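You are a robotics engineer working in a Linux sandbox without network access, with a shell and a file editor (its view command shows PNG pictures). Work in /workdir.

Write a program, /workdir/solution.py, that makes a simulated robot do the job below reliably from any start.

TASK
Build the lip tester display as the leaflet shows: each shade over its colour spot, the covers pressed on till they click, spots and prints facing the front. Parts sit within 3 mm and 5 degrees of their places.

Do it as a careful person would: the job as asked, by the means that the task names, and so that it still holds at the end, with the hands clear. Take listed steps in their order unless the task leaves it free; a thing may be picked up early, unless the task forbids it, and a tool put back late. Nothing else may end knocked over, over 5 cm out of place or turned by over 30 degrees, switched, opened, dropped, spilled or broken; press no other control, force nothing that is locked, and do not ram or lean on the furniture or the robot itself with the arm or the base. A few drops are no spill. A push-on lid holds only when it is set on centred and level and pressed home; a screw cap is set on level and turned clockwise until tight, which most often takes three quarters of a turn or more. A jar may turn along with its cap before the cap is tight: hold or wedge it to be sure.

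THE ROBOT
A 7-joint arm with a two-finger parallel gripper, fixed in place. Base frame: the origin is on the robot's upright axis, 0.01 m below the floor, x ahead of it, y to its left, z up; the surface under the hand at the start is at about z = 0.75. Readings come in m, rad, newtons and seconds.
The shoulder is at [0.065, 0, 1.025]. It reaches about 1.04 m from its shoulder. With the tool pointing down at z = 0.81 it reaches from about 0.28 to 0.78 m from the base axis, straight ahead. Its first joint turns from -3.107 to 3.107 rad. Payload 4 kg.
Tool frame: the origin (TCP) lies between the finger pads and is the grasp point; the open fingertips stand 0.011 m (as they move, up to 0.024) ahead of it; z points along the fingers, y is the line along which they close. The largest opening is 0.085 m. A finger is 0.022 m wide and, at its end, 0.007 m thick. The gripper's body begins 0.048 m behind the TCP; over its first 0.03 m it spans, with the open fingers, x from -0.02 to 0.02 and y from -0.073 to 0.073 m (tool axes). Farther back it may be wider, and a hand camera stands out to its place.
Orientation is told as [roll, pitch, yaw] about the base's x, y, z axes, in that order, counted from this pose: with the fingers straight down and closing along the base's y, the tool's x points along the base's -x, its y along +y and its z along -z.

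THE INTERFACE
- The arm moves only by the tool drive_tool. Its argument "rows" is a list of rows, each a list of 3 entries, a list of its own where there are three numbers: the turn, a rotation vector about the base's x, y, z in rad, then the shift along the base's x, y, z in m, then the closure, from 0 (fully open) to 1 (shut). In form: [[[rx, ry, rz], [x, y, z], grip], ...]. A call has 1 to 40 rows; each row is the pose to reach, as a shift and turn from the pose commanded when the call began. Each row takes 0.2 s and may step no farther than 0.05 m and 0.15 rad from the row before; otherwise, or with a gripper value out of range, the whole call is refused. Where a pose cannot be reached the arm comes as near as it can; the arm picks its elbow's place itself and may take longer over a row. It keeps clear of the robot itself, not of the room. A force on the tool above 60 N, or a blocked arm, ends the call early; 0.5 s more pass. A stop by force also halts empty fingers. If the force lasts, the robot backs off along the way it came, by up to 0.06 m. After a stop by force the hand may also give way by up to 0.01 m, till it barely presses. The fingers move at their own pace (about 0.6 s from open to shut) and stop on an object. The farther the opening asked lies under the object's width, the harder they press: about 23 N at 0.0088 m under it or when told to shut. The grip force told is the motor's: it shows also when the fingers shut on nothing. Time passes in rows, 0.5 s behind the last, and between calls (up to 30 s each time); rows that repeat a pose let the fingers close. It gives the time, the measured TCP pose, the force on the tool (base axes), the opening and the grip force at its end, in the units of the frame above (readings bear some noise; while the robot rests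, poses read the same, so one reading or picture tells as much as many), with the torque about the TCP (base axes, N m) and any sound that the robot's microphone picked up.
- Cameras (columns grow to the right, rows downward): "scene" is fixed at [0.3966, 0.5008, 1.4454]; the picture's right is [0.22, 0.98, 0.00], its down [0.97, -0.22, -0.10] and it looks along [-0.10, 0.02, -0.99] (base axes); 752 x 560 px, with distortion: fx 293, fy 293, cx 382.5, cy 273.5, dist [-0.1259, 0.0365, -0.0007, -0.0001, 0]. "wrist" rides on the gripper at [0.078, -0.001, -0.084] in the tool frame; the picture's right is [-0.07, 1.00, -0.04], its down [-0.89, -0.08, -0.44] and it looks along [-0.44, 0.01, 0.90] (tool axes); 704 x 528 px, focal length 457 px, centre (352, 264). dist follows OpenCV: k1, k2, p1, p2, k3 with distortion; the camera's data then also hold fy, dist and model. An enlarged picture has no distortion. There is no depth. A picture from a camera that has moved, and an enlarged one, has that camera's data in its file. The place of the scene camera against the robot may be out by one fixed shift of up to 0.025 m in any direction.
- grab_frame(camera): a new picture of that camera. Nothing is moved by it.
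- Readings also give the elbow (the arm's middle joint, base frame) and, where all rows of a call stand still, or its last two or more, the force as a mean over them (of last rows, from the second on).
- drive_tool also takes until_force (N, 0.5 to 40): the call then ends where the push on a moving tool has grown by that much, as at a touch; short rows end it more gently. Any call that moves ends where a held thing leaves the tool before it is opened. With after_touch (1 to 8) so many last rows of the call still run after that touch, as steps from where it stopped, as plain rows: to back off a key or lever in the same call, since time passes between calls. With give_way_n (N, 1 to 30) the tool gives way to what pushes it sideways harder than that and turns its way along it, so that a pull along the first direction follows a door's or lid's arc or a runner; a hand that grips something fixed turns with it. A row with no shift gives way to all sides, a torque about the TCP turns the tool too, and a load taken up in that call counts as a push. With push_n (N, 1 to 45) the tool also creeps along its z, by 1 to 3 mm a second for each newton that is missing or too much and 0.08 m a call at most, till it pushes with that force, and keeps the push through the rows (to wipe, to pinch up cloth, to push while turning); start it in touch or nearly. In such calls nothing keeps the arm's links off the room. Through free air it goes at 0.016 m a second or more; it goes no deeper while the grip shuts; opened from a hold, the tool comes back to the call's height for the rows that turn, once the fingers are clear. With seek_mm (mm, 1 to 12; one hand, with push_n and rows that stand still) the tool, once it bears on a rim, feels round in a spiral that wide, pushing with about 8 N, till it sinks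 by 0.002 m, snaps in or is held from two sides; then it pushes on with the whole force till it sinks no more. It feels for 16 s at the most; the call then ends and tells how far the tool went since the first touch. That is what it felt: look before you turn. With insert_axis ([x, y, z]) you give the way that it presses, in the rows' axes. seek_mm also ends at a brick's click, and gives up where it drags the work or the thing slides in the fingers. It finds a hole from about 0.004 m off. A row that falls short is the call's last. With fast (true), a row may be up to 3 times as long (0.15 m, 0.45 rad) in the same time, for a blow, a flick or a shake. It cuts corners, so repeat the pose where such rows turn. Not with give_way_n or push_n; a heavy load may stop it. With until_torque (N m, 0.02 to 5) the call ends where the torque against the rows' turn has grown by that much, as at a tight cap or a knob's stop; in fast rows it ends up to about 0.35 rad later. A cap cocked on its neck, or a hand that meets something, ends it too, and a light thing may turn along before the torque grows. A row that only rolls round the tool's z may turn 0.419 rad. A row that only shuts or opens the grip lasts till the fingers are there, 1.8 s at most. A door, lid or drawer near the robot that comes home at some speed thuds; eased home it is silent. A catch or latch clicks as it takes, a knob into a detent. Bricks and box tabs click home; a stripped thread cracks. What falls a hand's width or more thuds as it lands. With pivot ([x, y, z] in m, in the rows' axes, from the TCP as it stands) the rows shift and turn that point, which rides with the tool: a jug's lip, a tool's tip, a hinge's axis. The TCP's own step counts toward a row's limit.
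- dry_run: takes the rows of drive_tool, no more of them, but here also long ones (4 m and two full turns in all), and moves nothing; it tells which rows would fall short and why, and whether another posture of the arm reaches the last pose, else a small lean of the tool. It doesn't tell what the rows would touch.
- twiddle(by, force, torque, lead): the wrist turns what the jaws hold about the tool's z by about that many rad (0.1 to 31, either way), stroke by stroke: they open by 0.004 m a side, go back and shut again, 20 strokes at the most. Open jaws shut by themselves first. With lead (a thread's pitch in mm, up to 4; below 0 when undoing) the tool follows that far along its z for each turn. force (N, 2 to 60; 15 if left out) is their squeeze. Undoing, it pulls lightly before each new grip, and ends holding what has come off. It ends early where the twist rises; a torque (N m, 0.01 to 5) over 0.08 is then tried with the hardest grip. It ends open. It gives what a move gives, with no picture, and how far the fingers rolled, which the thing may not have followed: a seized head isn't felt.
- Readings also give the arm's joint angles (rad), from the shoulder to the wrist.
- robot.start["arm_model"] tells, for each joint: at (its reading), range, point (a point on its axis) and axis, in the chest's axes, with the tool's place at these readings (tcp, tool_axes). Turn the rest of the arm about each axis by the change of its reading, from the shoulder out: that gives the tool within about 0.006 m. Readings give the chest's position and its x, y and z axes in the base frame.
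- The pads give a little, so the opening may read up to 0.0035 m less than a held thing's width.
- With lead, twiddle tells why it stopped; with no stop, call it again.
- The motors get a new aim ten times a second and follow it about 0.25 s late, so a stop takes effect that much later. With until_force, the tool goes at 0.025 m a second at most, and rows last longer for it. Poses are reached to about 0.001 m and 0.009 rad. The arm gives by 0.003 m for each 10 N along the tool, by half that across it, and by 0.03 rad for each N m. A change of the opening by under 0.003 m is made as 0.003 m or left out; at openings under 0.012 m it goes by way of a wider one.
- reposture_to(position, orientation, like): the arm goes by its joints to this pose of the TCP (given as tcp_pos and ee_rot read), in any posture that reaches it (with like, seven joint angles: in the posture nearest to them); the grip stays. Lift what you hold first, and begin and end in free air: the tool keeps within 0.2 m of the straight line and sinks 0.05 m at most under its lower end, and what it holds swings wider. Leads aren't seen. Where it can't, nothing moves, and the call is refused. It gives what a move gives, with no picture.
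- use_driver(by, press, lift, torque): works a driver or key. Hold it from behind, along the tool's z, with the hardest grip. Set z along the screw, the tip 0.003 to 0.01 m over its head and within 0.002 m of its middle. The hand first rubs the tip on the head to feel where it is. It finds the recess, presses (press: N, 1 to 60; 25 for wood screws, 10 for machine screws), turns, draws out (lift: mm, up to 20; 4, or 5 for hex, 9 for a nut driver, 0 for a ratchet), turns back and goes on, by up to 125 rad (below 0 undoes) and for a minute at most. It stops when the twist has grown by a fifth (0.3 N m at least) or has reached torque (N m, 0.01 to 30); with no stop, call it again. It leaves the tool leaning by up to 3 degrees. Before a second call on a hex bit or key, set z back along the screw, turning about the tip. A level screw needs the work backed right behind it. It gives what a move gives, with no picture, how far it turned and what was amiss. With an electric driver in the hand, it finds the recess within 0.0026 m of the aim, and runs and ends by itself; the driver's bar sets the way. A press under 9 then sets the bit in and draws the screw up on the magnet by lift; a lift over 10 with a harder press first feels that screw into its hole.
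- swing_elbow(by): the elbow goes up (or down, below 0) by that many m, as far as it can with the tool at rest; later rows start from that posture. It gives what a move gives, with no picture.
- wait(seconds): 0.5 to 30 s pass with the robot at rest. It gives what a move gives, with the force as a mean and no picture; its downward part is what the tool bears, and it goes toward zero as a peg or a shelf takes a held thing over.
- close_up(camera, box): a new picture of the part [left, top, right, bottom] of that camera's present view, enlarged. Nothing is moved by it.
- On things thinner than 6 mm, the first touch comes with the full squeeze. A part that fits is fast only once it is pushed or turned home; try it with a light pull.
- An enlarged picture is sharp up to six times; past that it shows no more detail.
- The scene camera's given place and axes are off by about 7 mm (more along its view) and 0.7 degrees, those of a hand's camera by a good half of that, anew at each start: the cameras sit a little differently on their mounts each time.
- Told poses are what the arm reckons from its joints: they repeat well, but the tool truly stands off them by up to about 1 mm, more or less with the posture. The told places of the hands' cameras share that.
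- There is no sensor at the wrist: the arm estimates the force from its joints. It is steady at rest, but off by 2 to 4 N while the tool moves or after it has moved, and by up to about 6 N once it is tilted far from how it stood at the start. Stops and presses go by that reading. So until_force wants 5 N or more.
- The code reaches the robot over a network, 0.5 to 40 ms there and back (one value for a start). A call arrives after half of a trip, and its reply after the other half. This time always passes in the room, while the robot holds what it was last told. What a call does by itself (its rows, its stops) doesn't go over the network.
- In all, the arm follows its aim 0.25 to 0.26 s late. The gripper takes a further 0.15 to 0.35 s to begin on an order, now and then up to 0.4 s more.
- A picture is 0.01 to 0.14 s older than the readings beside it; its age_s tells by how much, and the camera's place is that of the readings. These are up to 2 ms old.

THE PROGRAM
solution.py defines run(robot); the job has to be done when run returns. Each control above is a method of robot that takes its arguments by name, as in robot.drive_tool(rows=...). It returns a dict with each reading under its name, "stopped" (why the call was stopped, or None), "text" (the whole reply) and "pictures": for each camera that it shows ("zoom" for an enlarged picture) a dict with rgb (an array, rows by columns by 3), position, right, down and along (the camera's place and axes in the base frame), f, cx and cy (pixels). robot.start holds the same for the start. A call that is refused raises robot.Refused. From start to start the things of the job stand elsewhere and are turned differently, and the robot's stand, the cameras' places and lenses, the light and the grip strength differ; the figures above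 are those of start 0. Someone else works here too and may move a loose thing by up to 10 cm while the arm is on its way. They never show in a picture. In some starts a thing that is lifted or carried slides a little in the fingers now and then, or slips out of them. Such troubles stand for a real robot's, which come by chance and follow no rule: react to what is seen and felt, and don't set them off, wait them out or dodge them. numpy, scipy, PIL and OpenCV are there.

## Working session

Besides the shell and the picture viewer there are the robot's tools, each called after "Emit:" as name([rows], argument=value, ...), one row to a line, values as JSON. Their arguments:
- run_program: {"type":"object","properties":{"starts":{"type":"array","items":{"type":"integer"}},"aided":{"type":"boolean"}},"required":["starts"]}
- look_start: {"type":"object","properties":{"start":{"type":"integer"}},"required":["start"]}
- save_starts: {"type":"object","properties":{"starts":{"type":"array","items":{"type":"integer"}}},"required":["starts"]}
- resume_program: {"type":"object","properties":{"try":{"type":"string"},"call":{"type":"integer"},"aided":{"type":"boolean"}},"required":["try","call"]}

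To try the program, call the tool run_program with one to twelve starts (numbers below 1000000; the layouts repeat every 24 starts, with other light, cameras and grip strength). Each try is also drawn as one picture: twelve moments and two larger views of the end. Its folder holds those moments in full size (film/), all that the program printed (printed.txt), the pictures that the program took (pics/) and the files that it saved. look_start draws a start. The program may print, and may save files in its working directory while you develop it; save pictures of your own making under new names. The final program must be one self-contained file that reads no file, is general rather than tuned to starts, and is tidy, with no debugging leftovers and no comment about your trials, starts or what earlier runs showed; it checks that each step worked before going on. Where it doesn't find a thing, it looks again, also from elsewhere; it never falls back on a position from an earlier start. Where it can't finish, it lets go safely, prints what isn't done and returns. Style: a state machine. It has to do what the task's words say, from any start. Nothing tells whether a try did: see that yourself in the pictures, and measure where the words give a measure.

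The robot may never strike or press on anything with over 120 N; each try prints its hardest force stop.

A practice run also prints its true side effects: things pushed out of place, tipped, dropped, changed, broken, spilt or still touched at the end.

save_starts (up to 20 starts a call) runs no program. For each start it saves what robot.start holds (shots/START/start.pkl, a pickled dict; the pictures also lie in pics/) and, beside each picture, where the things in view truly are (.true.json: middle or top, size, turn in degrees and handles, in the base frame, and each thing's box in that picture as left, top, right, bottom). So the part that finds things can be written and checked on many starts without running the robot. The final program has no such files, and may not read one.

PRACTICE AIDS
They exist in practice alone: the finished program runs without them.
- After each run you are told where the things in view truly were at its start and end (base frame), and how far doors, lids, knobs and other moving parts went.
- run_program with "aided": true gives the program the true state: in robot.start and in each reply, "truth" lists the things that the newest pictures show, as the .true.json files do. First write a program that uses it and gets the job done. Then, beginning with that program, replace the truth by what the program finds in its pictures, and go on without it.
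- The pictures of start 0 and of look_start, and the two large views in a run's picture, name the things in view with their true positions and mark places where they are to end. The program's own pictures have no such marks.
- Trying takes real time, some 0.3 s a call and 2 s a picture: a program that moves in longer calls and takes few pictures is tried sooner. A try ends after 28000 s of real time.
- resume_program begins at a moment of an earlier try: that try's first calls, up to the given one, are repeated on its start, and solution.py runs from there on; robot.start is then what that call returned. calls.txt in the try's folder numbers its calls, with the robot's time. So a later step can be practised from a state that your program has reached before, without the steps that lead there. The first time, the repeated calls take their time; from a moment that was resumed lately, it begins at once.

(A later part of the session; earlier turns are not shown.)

```bash
cd /workdir && cat src/10_head.py src/20_kit.py
```

```text
"""Builds the lip tester display.

The wrist camera finds the parts by fitting edge models of the kit, a planner chooses grasps that are in reach
and clear of everything seen, and each part is felt into its seat. A state machine runs the leaflet's steps.
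Lengths are in metres, except in the kit's drawings, which are in millimetres at nominal size.
Poses are 4 x 4 matrices in the base frame.
"""
import itertools
from collections import Counter, namedtuple
from contextlib import suppress
from copy import copy
from functools import lru_cache, partial

import cv2
import numpy as np
from numpy.linalg import inv as inverse
from scipy.cluster.hierarchy import fclusterdata
from scipy.optimize import linear_sum_assignment
from scipy.spatial.transform import Rotation

X, Y, Z = np.eye(3)
MM = 0.001
QUARTER = np.pi / 2


class Trouble(Exception):
    """A step did not work out."""


class Bump(Trouble):
    """The hand met something on a way that was thought free."""


class OutOfReach(Trouble):
    """The arm stopped short of a pose."""


def first_of(options):
    return next(filter(None, options), None)


# ---------------------------------------------------------------- geometry

def unit(v):
    v = np.asarray(v, float)
    return v / np.maximum(np.linalg.norm(v, axis=-1, keepdims=True), 1e-12)


def wrap(angle):
    return (angle + np.pi) % (2 * np.pi) - np.pi


def heading(v):
    return np.arctan2(v[1], v[0])


def level(angle):
    """The level unit vector with this heading."""
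    return np.array([np.cos(angle), np.sin(angle), 0.0])


def compass(count):
    """Level unit vectors evenly all round."""
    return np.array([level(angle) for angle in np.arange(count) * 2 * np.pi / count])


def between(a, b):
    return np.arccos(np.clip(unit(a) @ unit(b), -1, 1))


def turn(rotvec):
    return cv2.Rodrigues(np.asarray(rotvec, float))[0]


def rotvec_of(matrix):
    return Rotation.from_matrix(matrix[:3, :3]).as_rotvec()


def pose(position=(0, 0, 0), axes=np.eye(3)):
    result = np.eye(4)
    result[:3, :3], result[:3, 3] = axes, position
    return result


def apply(frame, points):
    return np.asarray(points, float) @ frame[:3, :3].T + frame[:3, 3]


def shifted(frame, shift):
    return pose(frame[:3, 3] + shift, frame[:3, :3])


def turned(frame, rotvec, pivot):
    rotation = turn(rotvec)
    return pose(pivot + rotation @ (frame[:3, 3] - pivot), rotation @ frame[:3, :3])


def swing(a, b):
    """The smallest rotation vector that takes direction a to direction b."""
    return unit(np.cross(a, b)) * between(a, b)


def apart(a, b):
    """Distance and angle between two poses."""
    cosine = (np.sum(a[:3, :3] * b[:3, :3]) - 1) / 2
    return np.linalg.norm(a[:3, 3] - b[:3, 3]), np.arccos(np.clip(cosine, -1, 1))


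class Solid:
    """A box, or a cylinder about its own z."""

    def __init__(self, frame, half, round_=False):
        self.frame, self.half, self.round = frame, np.asarray(half, float), round_
        self.centre, self.radius = frame[:3, 3], np.linalg.norm(half)

    def moved(self, frame):
        return Solid(frame @ self.frame, self.half, self.round)

    def distance(self, points):
        """Signed distance of points from the surface."""
        q = np.abs((points - self.centre) @ self.frame[:3, :3])
        if self.round:
            q = np.stack([np.hypot(q[..., 0], q[..., 1]), q[..., 2]], -1) - self.half[1:]
        else:
            q = q - self.half
        return np.linalg.norm(np.maximum(q, 0), axis=-1) + np.minimum(q.max(-1), 0)

    def hides(self, points, eye, grow):
        """Which points have this solid, grown by a margin, between them and the eye."""
        half = self.half + grow
        start = (points - self.centre) @ self.frame[:3, :3]
        way = (eye - points) @ self.frame[:3, :3] + 1e-12
        a, b = (-half - start) / way, (half - start) / way
        enter, leave = np.minimum(a, b), np.maximum(a, b)
        if self.round:
            square = (way[:, :2] ** 2).sum(1)
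            middle = -(start[:, :2] * way[:, :2]).sum(1) / square
            spread = middle ** 2 - ((start[:, :2] ** 2).sum(1) - half[0] ** 2) / square
            spread = np.sign(spread) * np.sqrt(np.abs(spread))
            enter[:, 0], leave[:, 0] = middle - spread, middle + spread
        return np.maximum(enter.max(1), 0) < np.minimum(leave.min(1), 1)

    def surface(self, step):
        """Points all over the surface, about a step apart."""
        axes = [np.linspace(-1, 1, int(np.ceil(2 * h / step)) + 1) for h in self.half]
        grid = np.stack(np.meshgrid(*axes), -1).reshape(-1, 3)
        grid = grid[np.abs(grid).max(1) == 1]
        if self.round:
            grid[:, :2] = unit(grid[:, :2]) * np.abs(grid[:, :2]).max(1, keepdims=True)
        return apply(self.frame, grid * self.half)


def box(x, y, z, round_=False):
    """A solid from its spans in mm; a single number stands for a span to both sides."""
    spans = np.array([(-s, s) if np.isscalar(s) else sorted(s) for s in (x, y, z)], float) * MM
    return Solid(pose(spans.mean(1)), (spans[:, 1] - spans[:, 0]) / 2, round_)


def rod(radius, low, high):
    return box(radius, radius, (low, high), True)
# ---------------------------------------------------------------- the kit
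# Each part has its origin in the middle of its foot, z up and its front toward -y.
# Edges are rows of a point and the edge's direction there.

def line(a, b, count):
    a, b = np.array(a, float), np.array(b, float)
    share = (np.arange(count)[:, None] + 1) / (count + 1)
    return np.hstack([(a + share * (b - a)) * MM, np.tile(unit(b - a), (count, 1))])


def outline(corners, step):
    pairs = zip(corners, corners[1:])
    return np.vstack([line(a, b, max(1, round(np.linalg.norm(np.subtract(a, b)) / step))) for a, b in pairs])


def rectangle(width, depth, z, step, x=0.0, y=0.0):
    signs = [(-1, -1), (1, -1), (1, 1), (-1, 1), (-1, -1)]
    return outline([(x + i * width / 2, y + j * depth / 2, z) for i, j in signs], step)


def circle(radius, z, count, x=0.0, y=0.0):
    angle = np.arange(count) * 2 * np.pi / count
    cos, sin = np.cos(angle), np.sin(angle)
    return np.c_[(x + radius * cos) * MM, (y + radius * sin) * MM, np.full(count, z * MM), -sin, cos, 0 * angle]


def card_edges(width, thickness, height, step):
    corners = [(-width / 2, height), (-width / 2, 0), (width / 2, 0), (width / 2, height)]
    faces = [outline([(x, y, z) for x, z in corners], height / 8) for y in (-thickness / 2, thickness / 2)]
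    ends = [line((x, -thickness / 2, z), (x, thickness / 2, z), 2) for x, z in corners]
    return [rectangle(width, thickness, height, step)] + faces + ends


class Kind:
    """The drawing of one kind of thing. Tubes are (radius, low, high) of round parts and give their silhouettes."""

    def __init__(self, name, edges, solids, tubes=()):
        self.name, self.edges, self.solids, self.tubes = name, np.vstack(edges), solids, tubes
        self.height = max(s.centre[2] + s.half[2] for s in solids)
        self.skin = np.vstack([s.surface(0.006 if s.radius < 0.07 else 0.01) for s in solids])


POCKETS = (-60, -20, 20, 60)
TRAY_POCKETS = (-63, -21, 21, 63)
PANEL_PROFILE = [(-45, 0), (-45, 36), (-33, 36), (-33, 46), (-17, 46), (-17, 36), (-2, 36), (-2, 76), (13.5, 76),
                 (13.5, 86), (29.5, 86), (29.5, 76), (45, 76), (45, 0), (-45, 0)]

BASE = Kind('display base',
            [rectangle(230, 154, 24, 6), rectangle(9.6, 92, 24, 12, 95, 10), rectangle(9.6, 92, 24, 12, -95, 10),
             rectangle(164, 7.5, 24, 16, 0, 67), rectangle(123.5, 6.7, 24, 16, -40, -61.5),
             circle(15.2, 24, 20, 62, -55)],
            [box(115, 77, (0, 24))])
PANEL = Kind('side panel',
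             [outline([(x, y, z) for y, z in PANEL_PROFILE], 5) for x in (-4, 4)]
             + [line((-4, y, z), (4, y, z), 3 if z else 6) for y, z in PANEL_PROFILE[1:]],
             [box(4, 45, (0, 36)), box(4, (-2, 45), (30, 76)), box(4, (-33, -17), (30, 47)),
              box(4, (13.5, 29.5), (70, 87))])
LIPSTICK_BAR, GLOSS_BAR = (
    Kind(name,
         [rectangle(216, 38, 18, 6), rectangle(216, 38, 0, 12)]
         + [rectangle(9.1 + chamfer, 17.2 + chamfer, z, 5, x) for x in (-95, 95) for chamfer, z in ((0, 18), (3, 0))]
         + [line((x, y, 0), (x, y, 18), 4) for x in (-108, 108) for y in (-19, 19)]
         + [circle(radius + chamfer, z, 12, x) for x in POCKETS for chamfer, z in ((0, 17.4), (1.7, 18))],
         [box(108, 19, (0, 18))])
    for name, radius in (('lipstick bar', 10.9), ('gloss bar', 9.4)))
HEADER = Kind('header card', card_edges(160, 5, 200, 8), [box(80, 2.5, (0, 200))])
STRIP = Kind('price strip', card_edges(120, 4, 38, 6), [box(60, 2, (0, 38))])
LIPSTICK = Kind('lipstick',
                [circle(10.2, 0.5, 24), circle(10.4, 28, 24), circle(7, 48, 16), circle(2, 67, 4)],
                [rod(10.5, 0, 28), rod(7, 27, 48), rod(5.7, 47, 60), rod(2.5, 59, 67)],
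                [(10.5, 0, 28), (7, 28, 48), (5.7, 48, 58)])
GLOSS = Kind('lip gloss', [circle(9, 0.5, 24), circle(9, 52, 16), circle(9, 81.3, 24)], [rod(9, 0, 81.5)],
             [(9, 0, 82)])
COVER = Kind('cover', [circle(10.4, 0, 32), circle(10.5, 42, 16), circle(10.5, 45.3, 24)], [rod(10.5, 0, 45.5)],
             [(10.4, 0, 45)])
CUP = Kind('wand cup', [circle(13.7, 0.5, 28), circle(13.9, 49.7, 24), circle(11, 50, 20)],
           [rod(14, 0, 50), rod(9, 49, 63)], [(14, 0, 50)])
RACK_TOP = rectangle(190, 150, 26, 6, 0, 1.5)
RACK = Kind('panel rack',
            [RACK_TOP, rectangle(121.6, 5.2, 25.4, 12, 0, -56.5), rectangle(161.6, 6.2, 25.4, 12, 0, 56.5)]
            + [rectangle(91.6, 9.3, 25.4, 8, 0, y) for y in (-19.4, 19.4)],
            [box(95, (-73.5, 76.5), (0, 26))])
FULL_RACK = Kind('full rack', [RACK_TOP, rectangle(120, 4, 43, 10, 0, -56.5), rectangle(160, 5, 205, 10, 0, 56.5)],
                 RACK.solids)
TRAY = Kind('tester tray', [rectangle(173, 172, 14, 8)] + [circle(11.4, 14, 12, x, 2.5) for x in TRAY_POCKETS],
            [box(86.5, 86, (0, 14))])
BARS, CARDS = (LIPSTICK_BAR, GLOSS_BAR), (HEADER, STRIP)
BLOCKS = (*BARS, STRIP)
STOCK = {PANEL: 2, LIPSTICK_BAR: 1, GLOSS_BAR: 1, HEADER: 1, STRIP: 1, CUP: 1, GLOSS: 4, LIPSTICK: 4, COVER: 4}
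BASE_SLOTS = ((PANEL, (-95, 10, 8)), (PANEL, (95, 10, 8)), (CUP, (62, -55, 8)), (STRIP, (-40, -61.5, 8)),
              (HEADER, (0, 67, 8)))
RACK_SLOTS = ((STRIP, -56.5, 0.0), (PANEL, -19.4, np.pi / 2), (PANEL, 19.4, np.pi / 2), (HEADER, 56.5, 0.0))


class Part:
    """A thing on the table and where it is believed to be."""

    def __init__(self, kind, frame, scale):
        self.kind, self.frame, self.scale = kind, frame, scale
        self.match = 0.0
        self.known = kind in (CUP, COVER)
        self.colour = None
        self.holder = None
        self.views = []

    def at(self, frame):
        return Part(self.kind, frame, self.scale)

    def point(self, *place):
        """Where a place of the drawing is."""
        return apply(self.frame, np.array(place, float) * MM * self.scale)

    def seat(self, x, y, z, yaw=0.0):
        """The pose of something that stands at a place of the drawing."""
        return pose(self.point(x, y, z), self.frame[:3, :3] @ turn(Z * yaw))

    @property
    def centre(self):
        return self.point(0, 0, self.kind.height / MM / 2)

    @property
    def axis(self):
        return self.frame[:3, 2]

    @property
    def upright(self):
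        return self.axis[2] > 0.9

    @property
    def roll(self):
        """If a bar or the strip lies on a wrong face, the turn about its length from its z to what is up."""
        x, y, z = self.frame[2, :3]
        rolls = self.kind in BLOCKS and abs(x) < 0.7
        return rolls * round(np.arctan2(-y, z) / QUARTER) * QUARTER

    def solids(self):
        return [Solid(self.frame @ pose(s.centre * self.scale), s.half * self.scale, s.round)
                for s in self.kind.solids]

    def skin(self):
        return apply(self.frame, self.kind.skin * self.scale)

    def edges(self, eye):
        """Edge points and directions in the part's own frame, with the silhouettes that this eye sees."""
        edges = [self.kind.edges]
        eye = apply(inverse(self.frame), eye) / self.scale
        for radius, low, high in self.kind.tubes:
            ratio = radius * MM / max(np.hypot(eye[0], eye[1]), 1e-9)
            if ratio < 0.3:
                for side in (-1, 1):
                    rim = level(heading(eye) + side * np.arccos(ratio)) * radius
                    edges.append(line(rim + Z * low, rim + Z * high, round((high - low) / 5)))
        edges = np.vstack(edges)
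        return edges[:, :3], edges[:, 3:]


# ---------------------------------------------------------------- the hand

OPEN = 0.085


def tip_reach(gap):
    """How far the fingertips stand ahead of the TCP at this opening."""
    return np.sqrt(0.057 ** 2 - (gap / 2 - 0.006) ** 2) - 0.0327


def link(a, b, width):
    """A bar of the finger's linkage between two joints (y, z)."""
    a, b = np.r_[0, a] * MM, np.r_[0, b] * MM
    along = unit(b - a)
    return box(width, 6.5, (-4, np.linalg.norm(b - a) / MM + 4)).moved(pose(a, np.c_[X, np.cross(along, X), along]))


def finger_solids(gap):
    g, t = gap / 2 / MM, tip_reach(gap) / MM
    root, inner, outer = np.array([(13.2, -77.5), (g + 7.5, t - 44.5), (g + 25.5, t - 51)])
    knuckle = [np.interp(g, (0, 13.5, 42.5), places) for places in ((55.5, 59.5, 64), (-63.7, -70, -87.6))]
    finger = [box(11, (g, g + 7.5), (t - 37.5, t)), box(7.5, (g + 7, g + 13.3), (t - 40, t - 7)),
              link(inner, outer, 14), link(inner, (2 * inner + root) / 3, 14),
              link((3 * inner + 2 * root) / 5, root, 19.5), link(outer, knuckle, 14), link(knuckle, (35, -87), 7)]
    return [solid.moved(pose(axes=turn(Z * angle))) for solid in finger for angle in (0, np.pi)]


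HAND_BODY = [box(15, 24, (-64, -49)), box(20, 43, (-100, -64)), box(30, 36, (-100, -78)), rod(41, -340, -96),
             box((60, 102), 22, (-135, -88)), box((38, 70), 10, (-142, -115)), box((38, 86), 47, (-180, -145)),
             box((-56, -28), 20, (-130, -86))]
```

```bash
cd /workdir && sed -n 1,290p src/80_job.py
```

```text
# ---------------------------------------------------------------- the job

TRIES = 12
LEEWAY = 0.041
SAG = 0.009


class Seat:
    """A place of the display: what belongs there, on which other seat's part, where, and how deep it goes in."""

    def __init__(self, kind, below, foot, depth=0, spot=None):
        self.kind, self.below, self.foot, self.depth, self.spot = kind, below, foot, depth, spot
        self.part = None

    @property
    def filled(self):
        """The part that is there, or one as it will be."""
        return self.part or Part(self.kind, self.place.frame, self.below.filled.scale)

    @property
    def place(self):
        holder = self.below.filled
        return Place(holder, holder.seat(*self.foot), self.depth * MM * holder.scale)

    def holds(self, part):
        """Whether a part is at this seat."""
        distance, angle = apart(part.frame, self.place.frame)
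        return distance < 0.004 and (between(part.axis, Z) if part.kind.tubes else angle) < 0.07

    def barred_by(self, part):
        return any(solid.distance(self.filled.skin()).min() < 0 for solid in part.solids())


def leaflet(base):
    """The seats, step by step."""
    ground = Seat(BASE, None, None)
    ground.part = base
    left, right, cup, strip, header = (Seat(kind, ground, foot) for kind, foot in BASE_SLOTS)
    low, high = Seat(LIPSTICK_BAR, ground, (0, -15, 44), 12), Seat(GLOSS_BAR, ground, (0, 31.5, 84), 12)
    lipsticks, glosses = ([Seat(kind, bar, (x, 0, 5), spot=spot) for spot, x in enumerate(POCKETS)]
                          for kind, bar in ((LIPSTICK, low), (GLOSS, high)))
    covers = [Seat(COVER, lipstick, (0, 0, 28), 22) for lipstick in lipsticks]
    return [[left, right], [low], [high], lipsticks, glosses, covers, [cup], [strip], [header]]


class Job:
    """The state machine. Each state is a method that returns the next one."""

    def __init__(self, robot):
        self.arm = Arm(robot)
        self.scout = Scout(self.arm)
        self.scene = self.seat = self.part = self.place = self.origin = self.transfer = self.stroke = self.hover = None
        self.steps, self.tries, self.homes = [], Counter(), {}
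        self.parking, self.jostled, self.misses, self.shortfall = False, False, 0, 0.0

    @property
    def seats(self):
        return list(itertools.chain(*self.steps))

    def run(self):
        state = self.survey
        while state:
            try:
                state = state()
            except (Trouble, self.arm.robot.Refused) as trouble:
                state = self.after(trouble, state)
        missing = Counter(seat.kind.name for seat in self.seats if not seat.part)
        if self.steps and not missing:
            print('The display is built.')
        else:
            print('Not done:', ', '.join(f'{count} x {name}' for name, count in missing.items()) or 'the whole display')

    def after(self, trouble, state):
        """The state that follows a trouble."""
        print(f'{state.__name__}: {trouble}')
        self.tries[self.seat] += 5 if isinstance(trouble, Bump) else 1
        self.misses += isinstance(trouble, Bump)
        if state == self.finish:
            return None
        if self.tries[self.seat] > (TRIES if self.steps else 2):
            return self.finish
        return self.recover if self.steps else self.survey

    # ---- finding out what to do

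    def survey(self):
        """Finds everything on the table."""
        scout = self.scout
        self.arm.unwind()
        scout.scene = None
        scout.views = overview = scout.survey(6 * self.tries[None])
        outlook = scout.sweep(0.58, 0.6, 0.5, np.arange(85, -15, -19))
        scout.find_base()
        scout.find_leaflets(outlook)
        scout.find_large()
        scene = self.scene = scout.scene
        tray = scene.all(TRAY)[0]
        scout.views += scout.look_over(tray.centre, 0.15, (0.0, 0.5, 0.5))
        for kind in (GLOSS, CUP, LIPSTICK, COVER):
            area = (tray.centre - 0.25, tray.centre + 0.25) if kind in (GLOSS, COVER) else WORK_AREA
            scout.find(kind, scout.views, *area)
        scout.study_new()
        scout.find_cartons(scout.views)
        scout.views, scout.at_first = overview, [copy(part) for part in scene.parts]
        self.steps = leaflet(scene.base)
        return self.choose

    def choose(self):
        """Picks the next seat of the leaflet and sees to it that its parts are found and known."""
        scene, self.part = self.scene, None
        if self.jostled:
            return self.resight
        for seat in self.seats:
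            seat.part = seat.part if seat.part in scene.parts else None
        step = next((step for step in self.steps if not all(seat.part for seat in step)), [])
        seats = sorted((seat for seat in step if not seat.part),
                       key=lambda seat: -np.linalg.norm(seat.place.frame[:3, 3] - SHOULDER))
        self.seat = seats[0] if seats else None
        self.tries[self.seat] += 1
        if self.tries[self.seat] > TRIES:
            return self.finish
        if not seats:
            return self.tidy
        loose = [part for part in scene.all(self.seat.kind) if part not in [seat.part for seat in step]]
        if len(loose) < len(seats):
            return self.search
        self.part = next((part for part in loose if not part.known and not part.roll), None)
        if self.part:
            return self.examine
        return self.plan(step, seats, loose)

    def plan(self, step, seats, loose):
        """Plans the next move toward filling one of the seats with one of the loose parts, and gives its state."""
        scene, kind = self.scene, self.seat.kind
        if kind is STRIP and self.plan_rack_pull():
            return self.slide
        if kind is LIPSTICK and len(seats) == len(step) and self.plan_base_pull(np.inf):
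            return self.slide
        pairs = self.matches(seats, loose)
        for seat, part in pairs:
            if seat.holds(part):
                self.seat, self.part, part.holder = seat, part, seat.below.part
                return self.press if part.kind is COVER else self.check
        pairs = [(seat, part) for seat, part in pairs if not any(seat.barred_by(p) for p in loose if p is not part)]
        if self.plan_direct(seats, pairs) or self.plan_regrip(pairs) or self.plan_swap(step, loose[0]):
            self.part = self.transfer.part
            return self.approach
        if kind in (CUP, STRIP, HEADER) and self.plan_base_pull(5):
            return self.slide
        low = [part for part in loose if not part.upright or part.kind in BARS]
        self.stroke = first_of(plan_drag(part, scene.obstacles([part])) for part in low)
        if self.stroke:
            return self.drag
        print(f'choose: no grip brings a {kind.name} to its place')
        return self.search

    def examine(self):
        """Looks again at the parts whose shade or front is in doubt."""
        for part in [part for part in self.scene.all(self.seat.kind) if not part.known]:
            self.part = part
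            if not self.scout.inspect(part):
                raise Trouble(f'the {part.kind.name} is not where it was')
            self.scout.study(part)
        return self.choose

    def matches(self, seats, loose):
        """The pairs of a seat and a part that may go there: a shade goes over its spot."""
        if self.seat.spot is None:
            return list(itertools.product(seats, loose))
        bar = self.seat.below.part
        if bar.colour is None:
            self.scout.study(bar)
        if bar.colour is None:
            raise Trouble('the spots cannot be seen')
        order, clearness = pair_shades([bar.colour[seat.spot] for seat in seats], [part.colour for part in loose])
        if clearness < 0.35 and self.tries[self.seat] < 4:
            for part in loose:
                part.known = False
            raise Trouble('the shades are hard to tell')
        return [(seat, loose[index]) for seat, index in zip(seats, order)]

    def transfer_of(self, part, start, goal):
        plan = plan_transfer(part.at(start), goal, self.scene.obstacles([part]), self.scene.floor)
        return plan and plan._replace(part=part)

    def plan_direct(self, seats, pairs):
        for seat in seats:
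            plans = [self.transfer_of(part, part.frame, seat.place.frame) for other, part in pairs if other is seat]
            if any(plans):
                self.seat, self.place, self.parking = seat, seat.place, False
                self.transfer = min(filter(None, plans), key=lambda plan: plan.cost)
                return True
        return False

    def plan_regrip(self, pairs):
        """Plans to put a part down, once or twice, so that it can then be taken with a grip that suits its seat."""
        for seat, part in pairs:
            stops = self.scene.stops(part) + self.scene.stands(part)
            firsts = {stop: self.transfer_of(part, part.frame, stop.frame) for stop in stops}
            lasts = {stop: any(firsts.values()) and self.transfer_of(part, stop.frame, seat.place.frame)
                     for stop in stops}
            costs = {(a, b): firsts[a].cost + lasts[b].cost + HOPELESS * (a is not b)
                     for a, b in itertools.product(stops, stops) if firsts[a] and lasts[b]}
            for a, b in sorted(costs, key=costs.get):
                if a is b or self.transfer_of(part, a.frame, b.frame):
                    self.transfer, self.place, self.parking = firsts[a], a, True
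                    return True
        return False

    def plan_swap(self, step, part):
        """Plans to move a seated panel on to the free seat, if the loose one can then get to the seat it leaves."""
        scene = self.scene
        pairs = [(self.seat, seat.part) for seat in step if seat.part and part.kind is PANEL
                 and plan_transfer(part, seat.place.frame, scene.obstacles([part, seat.part]), scene.floor)]
        return self.plan_direct([self.seat], pairs)

    # ---- making room

    def strayed(self, holder, motion=np.eye(4)):
        """Whether a holder, after this motion, is too far from where it belongs."""
        distance, angle = apart(motion @ holder.frame, self.homes.get(holder, holder.frame))
        return distance > LEEWAY or angle > 0.4

    def plan_nearer(self, holder, handles, demands, steps, penalty):
        """Plans a slide of a holder toward the arm, if that makes the demands easier to meet."""
        def drawback(motion):
            return reach_drawback(demands, motion) + (penalty if self.strayed(holder, motion) else 0)

        sides = [np.sign(handle.frame[:2, 1] @ (handle.centre - SHOULDER)[:2]) for handle in handles]
        self.stroke = first_of(plan_slide(holder, handle, side, drawback, steps, self.scene)
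                               for handle, side in zip(handles, sides))
        return self.stroke

    def plan_rack_pull(self):
        """Plans a slide that brings the cards in the rack well within reach."""
        scene, rack = self.scene, self.scene.rack
        demands = [pick_demand(part, seat.place.frame, scene.obstacles(scene.group(rack)))
                   for seat in self.seats for part in scene.group(rack) if part.kind is seat.kind]
        handles = [part for part in scene.group(rack) if part.kind is STRIP and part.upright]
        return self.plan_nearer(rack, handles, demands, 28, 2.5)

    def plan_base_pull(self, penalty):
        """Plans a slide of the base, if one of its last seats would be out of reach."""
        scene, last = self.scene, [seat for seat in self.seats if seat.kind in (CUP, STRIP, HEADER) and not seat.part]
        built = [scene.base] + [seat.filled for seat in self.seats if seat not in last]
        demands = [seat_demand(seat.filled, [solid for part in built for solid in part.solids()]) for seat in last]
        return (reach_drawback(demands, pose(0.012 * level(heading(scene.base.centre)))) >= HOPELESS
                and self.plan_nearer(scene.base, [scene.base, *scene.all(LIPSTICK_BAR)], demands, 4, penalty))

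    def slide(self):
        """Slides a holder a short way with the sides of the open fingers, and looks where it got to."""
        arm, holder, frames = self.arm, self.stroke.holder, self.stroke.frames[:9]
        arm.opening = SLIDE_GAP
        self.scout.travel(shifted(frames[0], Z * HOVER))
        if self.scout.glance(holder, 0.4, 0.003) is not None:
            self.homes.setdefault(holder, holder.frame)
            self.hover, give = arm.frame, unit((frames[-1] - frames[0])[:3, 3]) * 0.006
            arm.line_to(frames[0], 0.005, until_force=8)
            if apart(arm.frame, frames[0])[0] < 0.005:
                arm.line_to(shifted(frames[-1], give), 0.004, until_force=25)
                arm.shift(-give, 0.004)
                reached = min(frames, key=lambda frame: apart(frame, arm.frame))
                self.scene.move(holder, reached @ inverse(frames[0]) @ holder.frame)
            self.rise()
        self.scout.follow(holder, self.scout.look_over(holder.centre, 0.14, (0.3, 0.5)))
        return self.choose

    def drag(self):
        """Draws a part away from its neighbours with the fingertips on its top."""
        arm, (self.part, top, shift, travel) = self.arm, self.stroke
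        arm.opening = 0
        self.scout.travel(shifted(top, Z * 0.035))
        if self.scout.glance(self.part, 0.4) is not None:
            self.hover = arm.frame
            arm.line_to(shifted(top, -Z * 0.006), 0.002, until_force=6)
            if apart(arm.frame, top)[0] < 0.004:
                pressed = shifted(arm.frame, -Z * 0.0025)
                arm.drive([shifted(pressed, shift * max(share, 0)) for share in np.linspace(-0.2, 1, 17)])
                self.scene.move(self.part, shifted(self.part.frame, travel))
            self.rise()
        return self.review

    def tidy(self):
        """Pushes the rack back if it was pulled far, and looks the finished display over."""
        scene, rack = self.scene, self.scene.rack
        if self.strayed(rack):
            def drawback(motion):
                return np.linalg.norm(np.divide(apart(motion @ rack.frame, self.homes[rack]), (0.01, 0.1)))

            side = np.sign(rack.frame[:3, 1] @ (rack.frame - self.homes[rack])[:3, 3])
```

```bash
cd /workdir && sed -n 290,540p src/80_job.py; cat dev/drop.py
```

```text
            side = np.sign(rack.frame[:3, 1] @ (rack.frame - self.homes[rack])[:3, 3])
            self.stroke = plan_slide(rack, rack, side, drawback, 28, scene)
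            if self.stroke:
                return self.slide
            print('tidy: the rack cannot be pushed back')
        self.resight()
        return self.finish if all(seat.part in scene.parts for seat in self.seats) else self.choose

    # ---- bringing a part to its place

    def approach(self):
        """Hovers over the part and makes sure of its place."""
        _, part, grip, pick, _ = self.transfer
        self.arm.opening = opening_at(pick, grip.width, self.scene.obstacles([part]))
        self.scout.travel(shifted(pick, Z * HOVER))
        seen = self.scout.glance(part, 0.5)
        if seen is None:
            raise Trouble(f'the {part.kind.name} is not where it was')
        if part.kind is STRIP:
            seen = self.scout.mid_slot(seen)
        self.transfer = self.transfer._replace(pick=seen @ inverse(part.frame) @ pick)
        part.frame = seen
        return self.pick

    def pick(self):
        _, part, grip, pick, _ = self.transfer
        arm, opening, self.hover = self.arm, self.arm.opening, shifted(pick, Z * HOVER)
        arm.line_to(self.hover, 0.005)
        arm.line_to(pick, 0.005, until_force=8)
        if apart(arm.frame, pick)[0] > 0.003:
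            raise Trouble(f'the fingers met something on their way to the {part.kind.name}')
        if self.tries[self.seat] < 4 and self.scout.glance(part, 0.45 if part.kind in CARDS else 0.65) is None:
            raise Trouble(f'the {part.kind.name} is not between the fingers')
        arm.open_to(0)
        if not -0.004 < arm.gap - grip.width < 0.0025 or arm.gap < 0.001:
            arm.open_to(opening)
            raise Trouble(f'the fingers did not close on the {part.kind.name}')
        self.origin, self.misses = self.scene.lift(part), 0
        for seat in self.seats:
            seat.part = None if seat.part is part else seat.part
        self.scout.held, self.scout.held_gap, part.frame = part, arm.gap, arm.frame @ inverse(grip.frame)
        if not part.upright:
            self.scout.moving(arm.shift, way_out(part, grip, self.scene.obstacles([part])) + Z * 0.004, 0.003)
        self.rise()
        wary = self.origin.holder and self.tries[self.seat] < 8
        return self.put_back if wary and self.scout.glance(self.origin.holder, 0.35, 0.004) is None else self.carry

    def put_back(self):
        """Sets a part down again that has wedged and brought its holder up with it."""
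        print(f'pick: the {self.origin.holder.kind.name} has moved with the {self.part.kind.name}')
        self.place, self.parking, self.hover = self.origin, True, self.arm.frame
        self.scout.moving(self.arm.line_to, self.transfer.pick, 0.003, until_force=20)
        return self.release

    def carry(self):
        """Takes the part over its place."""
        part, grip = self.transfer.part, self.transfer.grip
        cost, release = plan_release(part, grip, self.place.frame, self.scene.obstacles([part]), least=-0.0005)
        if not np.isfinite(cost):
            self.misses += 1
            raise Trouble(f'the {part.kind.name} cannot be set down as it is held')
        self.transfer = self.transfer._replace(release=inverse(self.place.frame) @ release)
        self.scout.travel(shifted(release @ grip.frame, Z * HOVER))
        return self.align

    def align(self):
        """Looks at the place once more, and at a tube that was turned up, which a slide would have put askew."""
        part, holder, target = self.part, self.place.holder, self.place.frame @ self.transfer.release
        turned_up = part.kind.tubes and self.origin.frame[2, 2] < 0.9
        wary = not self.misses and self.tries[self.seat] < 4
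        seen = holder and self.scout.glance(holder, 0.42, 0.003, sure=0.64)
        if seen is not None:
            target = seen @ inverse(holder.frame) @ target
        elif holder and wary:
            self.misses += 1
            raise Trouble(f'the {holder.kind.name} is not seen where it was')
        if turned_up and wary and firmness(part, self.scout.snap()) < 0.4:
            self.misses += 1
            raise Trouble(f'the {part.kind.name} has slid in the fingers')
        self.transfer = self.transfer._replace(release=target)
        return self.insert

    def insert(self):
        """Lowers the part till it bears. If that is early, it is on the rim or has sagged: it feels for the opening."""
        part, target, arm, move = self.transfer.part, self.transfer.release, self.arm, self.scout.moving
        home = target @ inverse(part.frame) @ arm.frame
        leaning, self.hover = between(target[:3, 2], self.place.frame[:3, 2]) > 0.05, shifted(home, Z * HOVER)
        depth = 0.005 if leaning else self.place.depth
        arm.sounds.clear()
        move(arm.line_to, shifted(self.hover, -Z * 0.005), 0.005)
        if move(arm.line_to, shifted(home, Z * (depth + 0.004)), 0.005, until_force=8):
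            move(arm.line_to, shifted(home, -Z * (0 if leaning else 0.009)), 0.002, until_force=10 if depth else 6)
        if depth and (arm.frame - home)[2, 3] > 0.003:
            move(arm.shift, Z * ((home - arm.frame)[2, 3] - (0 if leaning else 0.009)), 0.002, until_force=14)
        if depth and max(depth - 0.004, 0.003) < (arm.frame - home)[2, 3] < depth + SAG:
            self.jostled = True
            move(arm.seek)
        self.shortfall = (arm.frame - home)[2, 3]
        if self.shortfall > (HOVER if self.parking and self.misses else max(depth - 0.004, SAG)):
            raise Trouble(f'the {part.kind.name} does not go into its place')
        return self.release

    def release(self):
        """Lets go. The tall header first comes to rest between the barely open fingers."""
        part, arm, width = self.part, self.arm, self.transfer.grip.width
        self.scout.held, part.frame, part.holder = None, self.place.frame, self.place.holder
        if part.kind is HEADER:
            arm.open_to(width + 0.0037)
            arm.rest(6)
            arm.shift(Z * 0.035, 0.002)
        else:
            arm.open_to(min(width + 0.009, opening_at(arm.frame, width, self.scene.obstacles([part]))))
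        self.rise()
        return self.review if self.parking else {COVER: self.press, HEADER: self.straighten}.get(part.kind, self.check)

    def straighten(self):
        """If the header has come to lean in its slot, it is pinched upright and let go once more."""
        arm, home = self.arm, self.transfer.release @ self.transfer.grip.frame
        arm.rest(3)
        seen = self.scout.glance(self.part, 0.6)
        self.tries[self.part] += 1
        if seen is None or between(seen[:3, 2], Z) < 0.021 or self.tries[self.part] > 8:
            return self.check
        arm.opening, self.hover = 0.032, arm.frame
        arm.line_to(shifted(home, Z * HOVER), 0.005)
        arm.line_to(shifted(home, Z * 0.003), 0.005, until_force=8)
        arm.open_to(0)
        return self.release

    def press(self):
        """Presses a cover home with the shut fingertips, unless it has clicked already."""
        cover, arm = self.part, self.arm
        if 'snap' in arm.sounds:
            return self.check
        top = plan_press(cover, self.scene.obstacles([cover, cover.holder]))
        if top is None:
            raise Trouble('the fingertips cannot get onto the cover')
        arm.opening = 0
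        self.scout.travel(shifted(top, Z * 0.035))
        if self.scout.glance(cover, 0.45) is None and not self.scout.inspect(cover):
            raise Trouble('the cover is not on its lipstick')
        self.scout.travel(shifted(top, Z * 0.02))
        self.hover, rest = shifted(top, Z * 0.04), arm.force[2]
        arm.line_to(shifted(top, -Z * 0.006), 0.003, until_force=8)
        pushed = 0.0
        while ('snap' not in arm.sounds and arm.force[2] - rest < 45 and pushed < 0.04
               and (arm.frame - top)[2, 3] > -0.004):
            arm.shift(-Z * 0.004, 0.0021)
            pushed += 0.004
        home = 'snap' in arm.sounds or abs((arm.frame - top)[2, 3] + 0.001) < 0.0015 and self.tries[self.seat] > 2
        arm.shift(Z * pushed, 0.008)
        self.rise()
        if not home:
            raise Trouble('the cover did not click')
        return self.check

    def check(self):
        """Looks whether the part sits in its place, from more sides if there is any doubt."""
        part, scout = self.part, self.scout
        plain = self.shortfall < 0.003 and scout.refit(part, [scout.snap()]).match > 0.7
        if not plain and not (scout.inspect(part) and self.seat.holds(part)):
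            part.frame = self.seat.place.frame
            raise Trouble(f'the {part.kind.name} does not sit in its place')
        if part.kind in BARS and part.colour is None:
            scout.study(part)
        self.seat.part = part if self.seat.holds(part) else None
        self.arm.sounds.clear()
        return self.choose

    def rise(self):
        """Goes straight back up from among the things."""
        hover, self.hover = self.hover, None
        if hover is not None:
            self.scout.moving(self.arm.shift, Z * (hover - self.arm.frame)[2, 3], 0.009)

    # ---- after a trouble

    def recover(self):
        """Gets the hand clear. What it holds is tried again, and then put down for a new grip."""
        scout = self.scout
        self.rise()
        if not scout.held:
            return self.review
        self.misses, self.jostled = self.misses + 1, True
        if self.misses > 1:
            places = [self.origin] + self.scene.stops(scout.held)
            self.place, self.parking = places[(self.misses // 2 - 1) % len(places)], True
        return self.carry

    def review(self):
        """Looks again round the part that was last handled."""
        scout, scene, part = self.scout, self.scene, self.part
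        self.arm.opening = OPEN
        if part:
            views = scout.look_over(part.centre, 0.17, (0.0, 0.5, 0.5))
            scout.review(views)
            if part in scene.parts and not (scout.inspect(part) and (part.holder or part.match > 0.7)):
                scene.miss(part)
            for kind in STOCK:
                scout.find(kind, views, part.centre - 0.3, part.centre + 0.3)
            scout.study_new()
        return self.choose

    def resight(self):
        """Looks from above and from the front whether the display has moved or lost a part."""
        scout, base = self.scout, self.scene.base
        self.arm.opening, self.jostled = OPEN, False
        front = np.array([base.point(x, y, z) for x in range(-90, 91, 30) for y, z in ((-66, 40), (-36, 53), (9, 93))])
        scout.review(scout.look_over(base.centre, 0.16, (0.2, 0.5))
                     + scout.look_round(front, (0.85,), facing=-base.frame[:3, 1]))
        return self.choose

    def search(self):
        """Looks over the whole table for what is missing."""
        self.arm.opening, tries = OPEN, self.tries[self.seat]
        self.tries[self.seat] += 2
        views = self.scout.survey(3 * (1 + tries % 4))
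        self.scout.review(views)
        for seat in self.seats:
            if seat.kind is self.seat.kind and not any(seat.barred_by(part) for part in self.scene.all(seat.kind)):
                part = seat.filled
                part.holder = seat.below.part
                self.scout.confirm(part, 0.65)
        for kind in STOCK:
            self.scout.find(kind, views, *WORK_AREA, sure=max(0.72 - 0.015 * tries, 0.64))
        self.scout.find_cartons(views)
        self.scout.study_new()
        return self.choose

    def finish(self):
        """Sets down what is still held where it was taken, and lifts the hand clear."""
        self.rise()
        if self.scout.held:
            pick, width = self.transfer.pick, self.transfer.grip.width
            with suppress(Trouble):
                self.scout.travel(shifted(pick, Z * HOVER))
            self.hover = self.arm.frame
            self.arm.shift(Z * (self.scene.floor - self.arm.frame[2, 3]), 0.004, until_force=6)
            self.arm.open_to(width + 0.009)
            self.scout.held = None
            self.rise()
        self.scout.travel(frames_of(np.array([[0.7, 0.45, 0.4, 0, 0, 0]]))[0])


def run(robot):
    Job(robot).run()
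# development only: lets go of parts on purpose to practise the recoveries
import zlib
_drop = {'rows': None, 'done': Counter()}
_pick = Job.pick
def pick(s):
    kind = s.transfer.part.kind
    rng = _drop.setdefault('rng', np.random.default_rng(zlib.crc32(s.scene.base.frame.tobytes())))
    _drop['rows'] = None
    if (kind is not PANEL or s.transfer.part.axis[2] > .99) and _drop['done'][kind] < 1 and rng.random() < CHANCE.get(kind, 0):
        _drop['rows'] = int(rng.choice(CHANCE.get('rows', [0, 1, 2, 3, 4, 5, 6, 8, 10]))); _drop['done'][kind] += 1
    return _pick(s)
Job.pick = pick
_armfollow = Arm.follow
def _f(s, way, pace):
    k = _drop['rows']
    if k is None: return _armfollow(s, way, pace)
    _drop['rows'] = None
    if s.opening > 0: return _armfollow(s, way, pace)
    frames = rows_along(way, pace); k = min(k, max(len(frames) - 4, 0)); c = 1 - (s.gap + 0.008) / OPEN
    rows = [[rotvec_of(f @ inverse(s.frame)).tolist(), (f - s.frame)[:3, 3].tolist(), 1.0 if i < k else float(c)] for i, f in enumerate(frames[:k + 3])]
    s.note(s.robot.drive_tool(rows=rows)); s.rest(1); s.open_to(0); s.dropped = s.gap < 0.002
    LOG('NOTE DROP', k, 'gap %.1f' % (s.gap * 1e3))
    return False
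Arm.follow = _f
_finish = Job.finish
def finish(s):
    if s.seat and s.seat.kind not in (PANEL, *BARS) and not s.scout.held and s.seat in s.seats:
        LOG('NOTE GIVEUP', s.seat.kind.name)
        bad = [x for x in s.seats if x.kind is s.seat.kind and not x.part]
        s.steps = [[x for x in st if x not in bad and x.below not in bad] for st in s.steps]
        return s.choose
    return _finish(s)
Job.finish = finish

_rise = Job.rise
def rise(s):
    if s.scout.held and s.hover is not None and _drop['rows'] == -1:
        _drop['rows'] = None; arm = s.arm; k = int(_drop['rng'].integers(2, 7)); c = 1 - (arm.gap + 0.006) / OPEN
        def go():
            arm.note(arm.robot.drive_tool(rows=[[[0, 0, 0], [0, 0, 0.009 * min(i + 1, k)], 1.0 if i < k else float(c)] for i in range(k + 4)])); arm.rest(1)
            arm.opening = OPEN * (1 - c); arm.shift(Z * (0.06 - 0.009 * k), 0.009); arm.open_to(0); arm.dropped = arm.gap < 0.002
            LOG('NOTE DROP rise', k * 9, 'gap %.1f' % (arm.gap * 1e3))
        hover, s.hover = s.hover, None
        s.scout.moving(go); s.hover = hover
    return _rise(s)
Job.rise = rise
```

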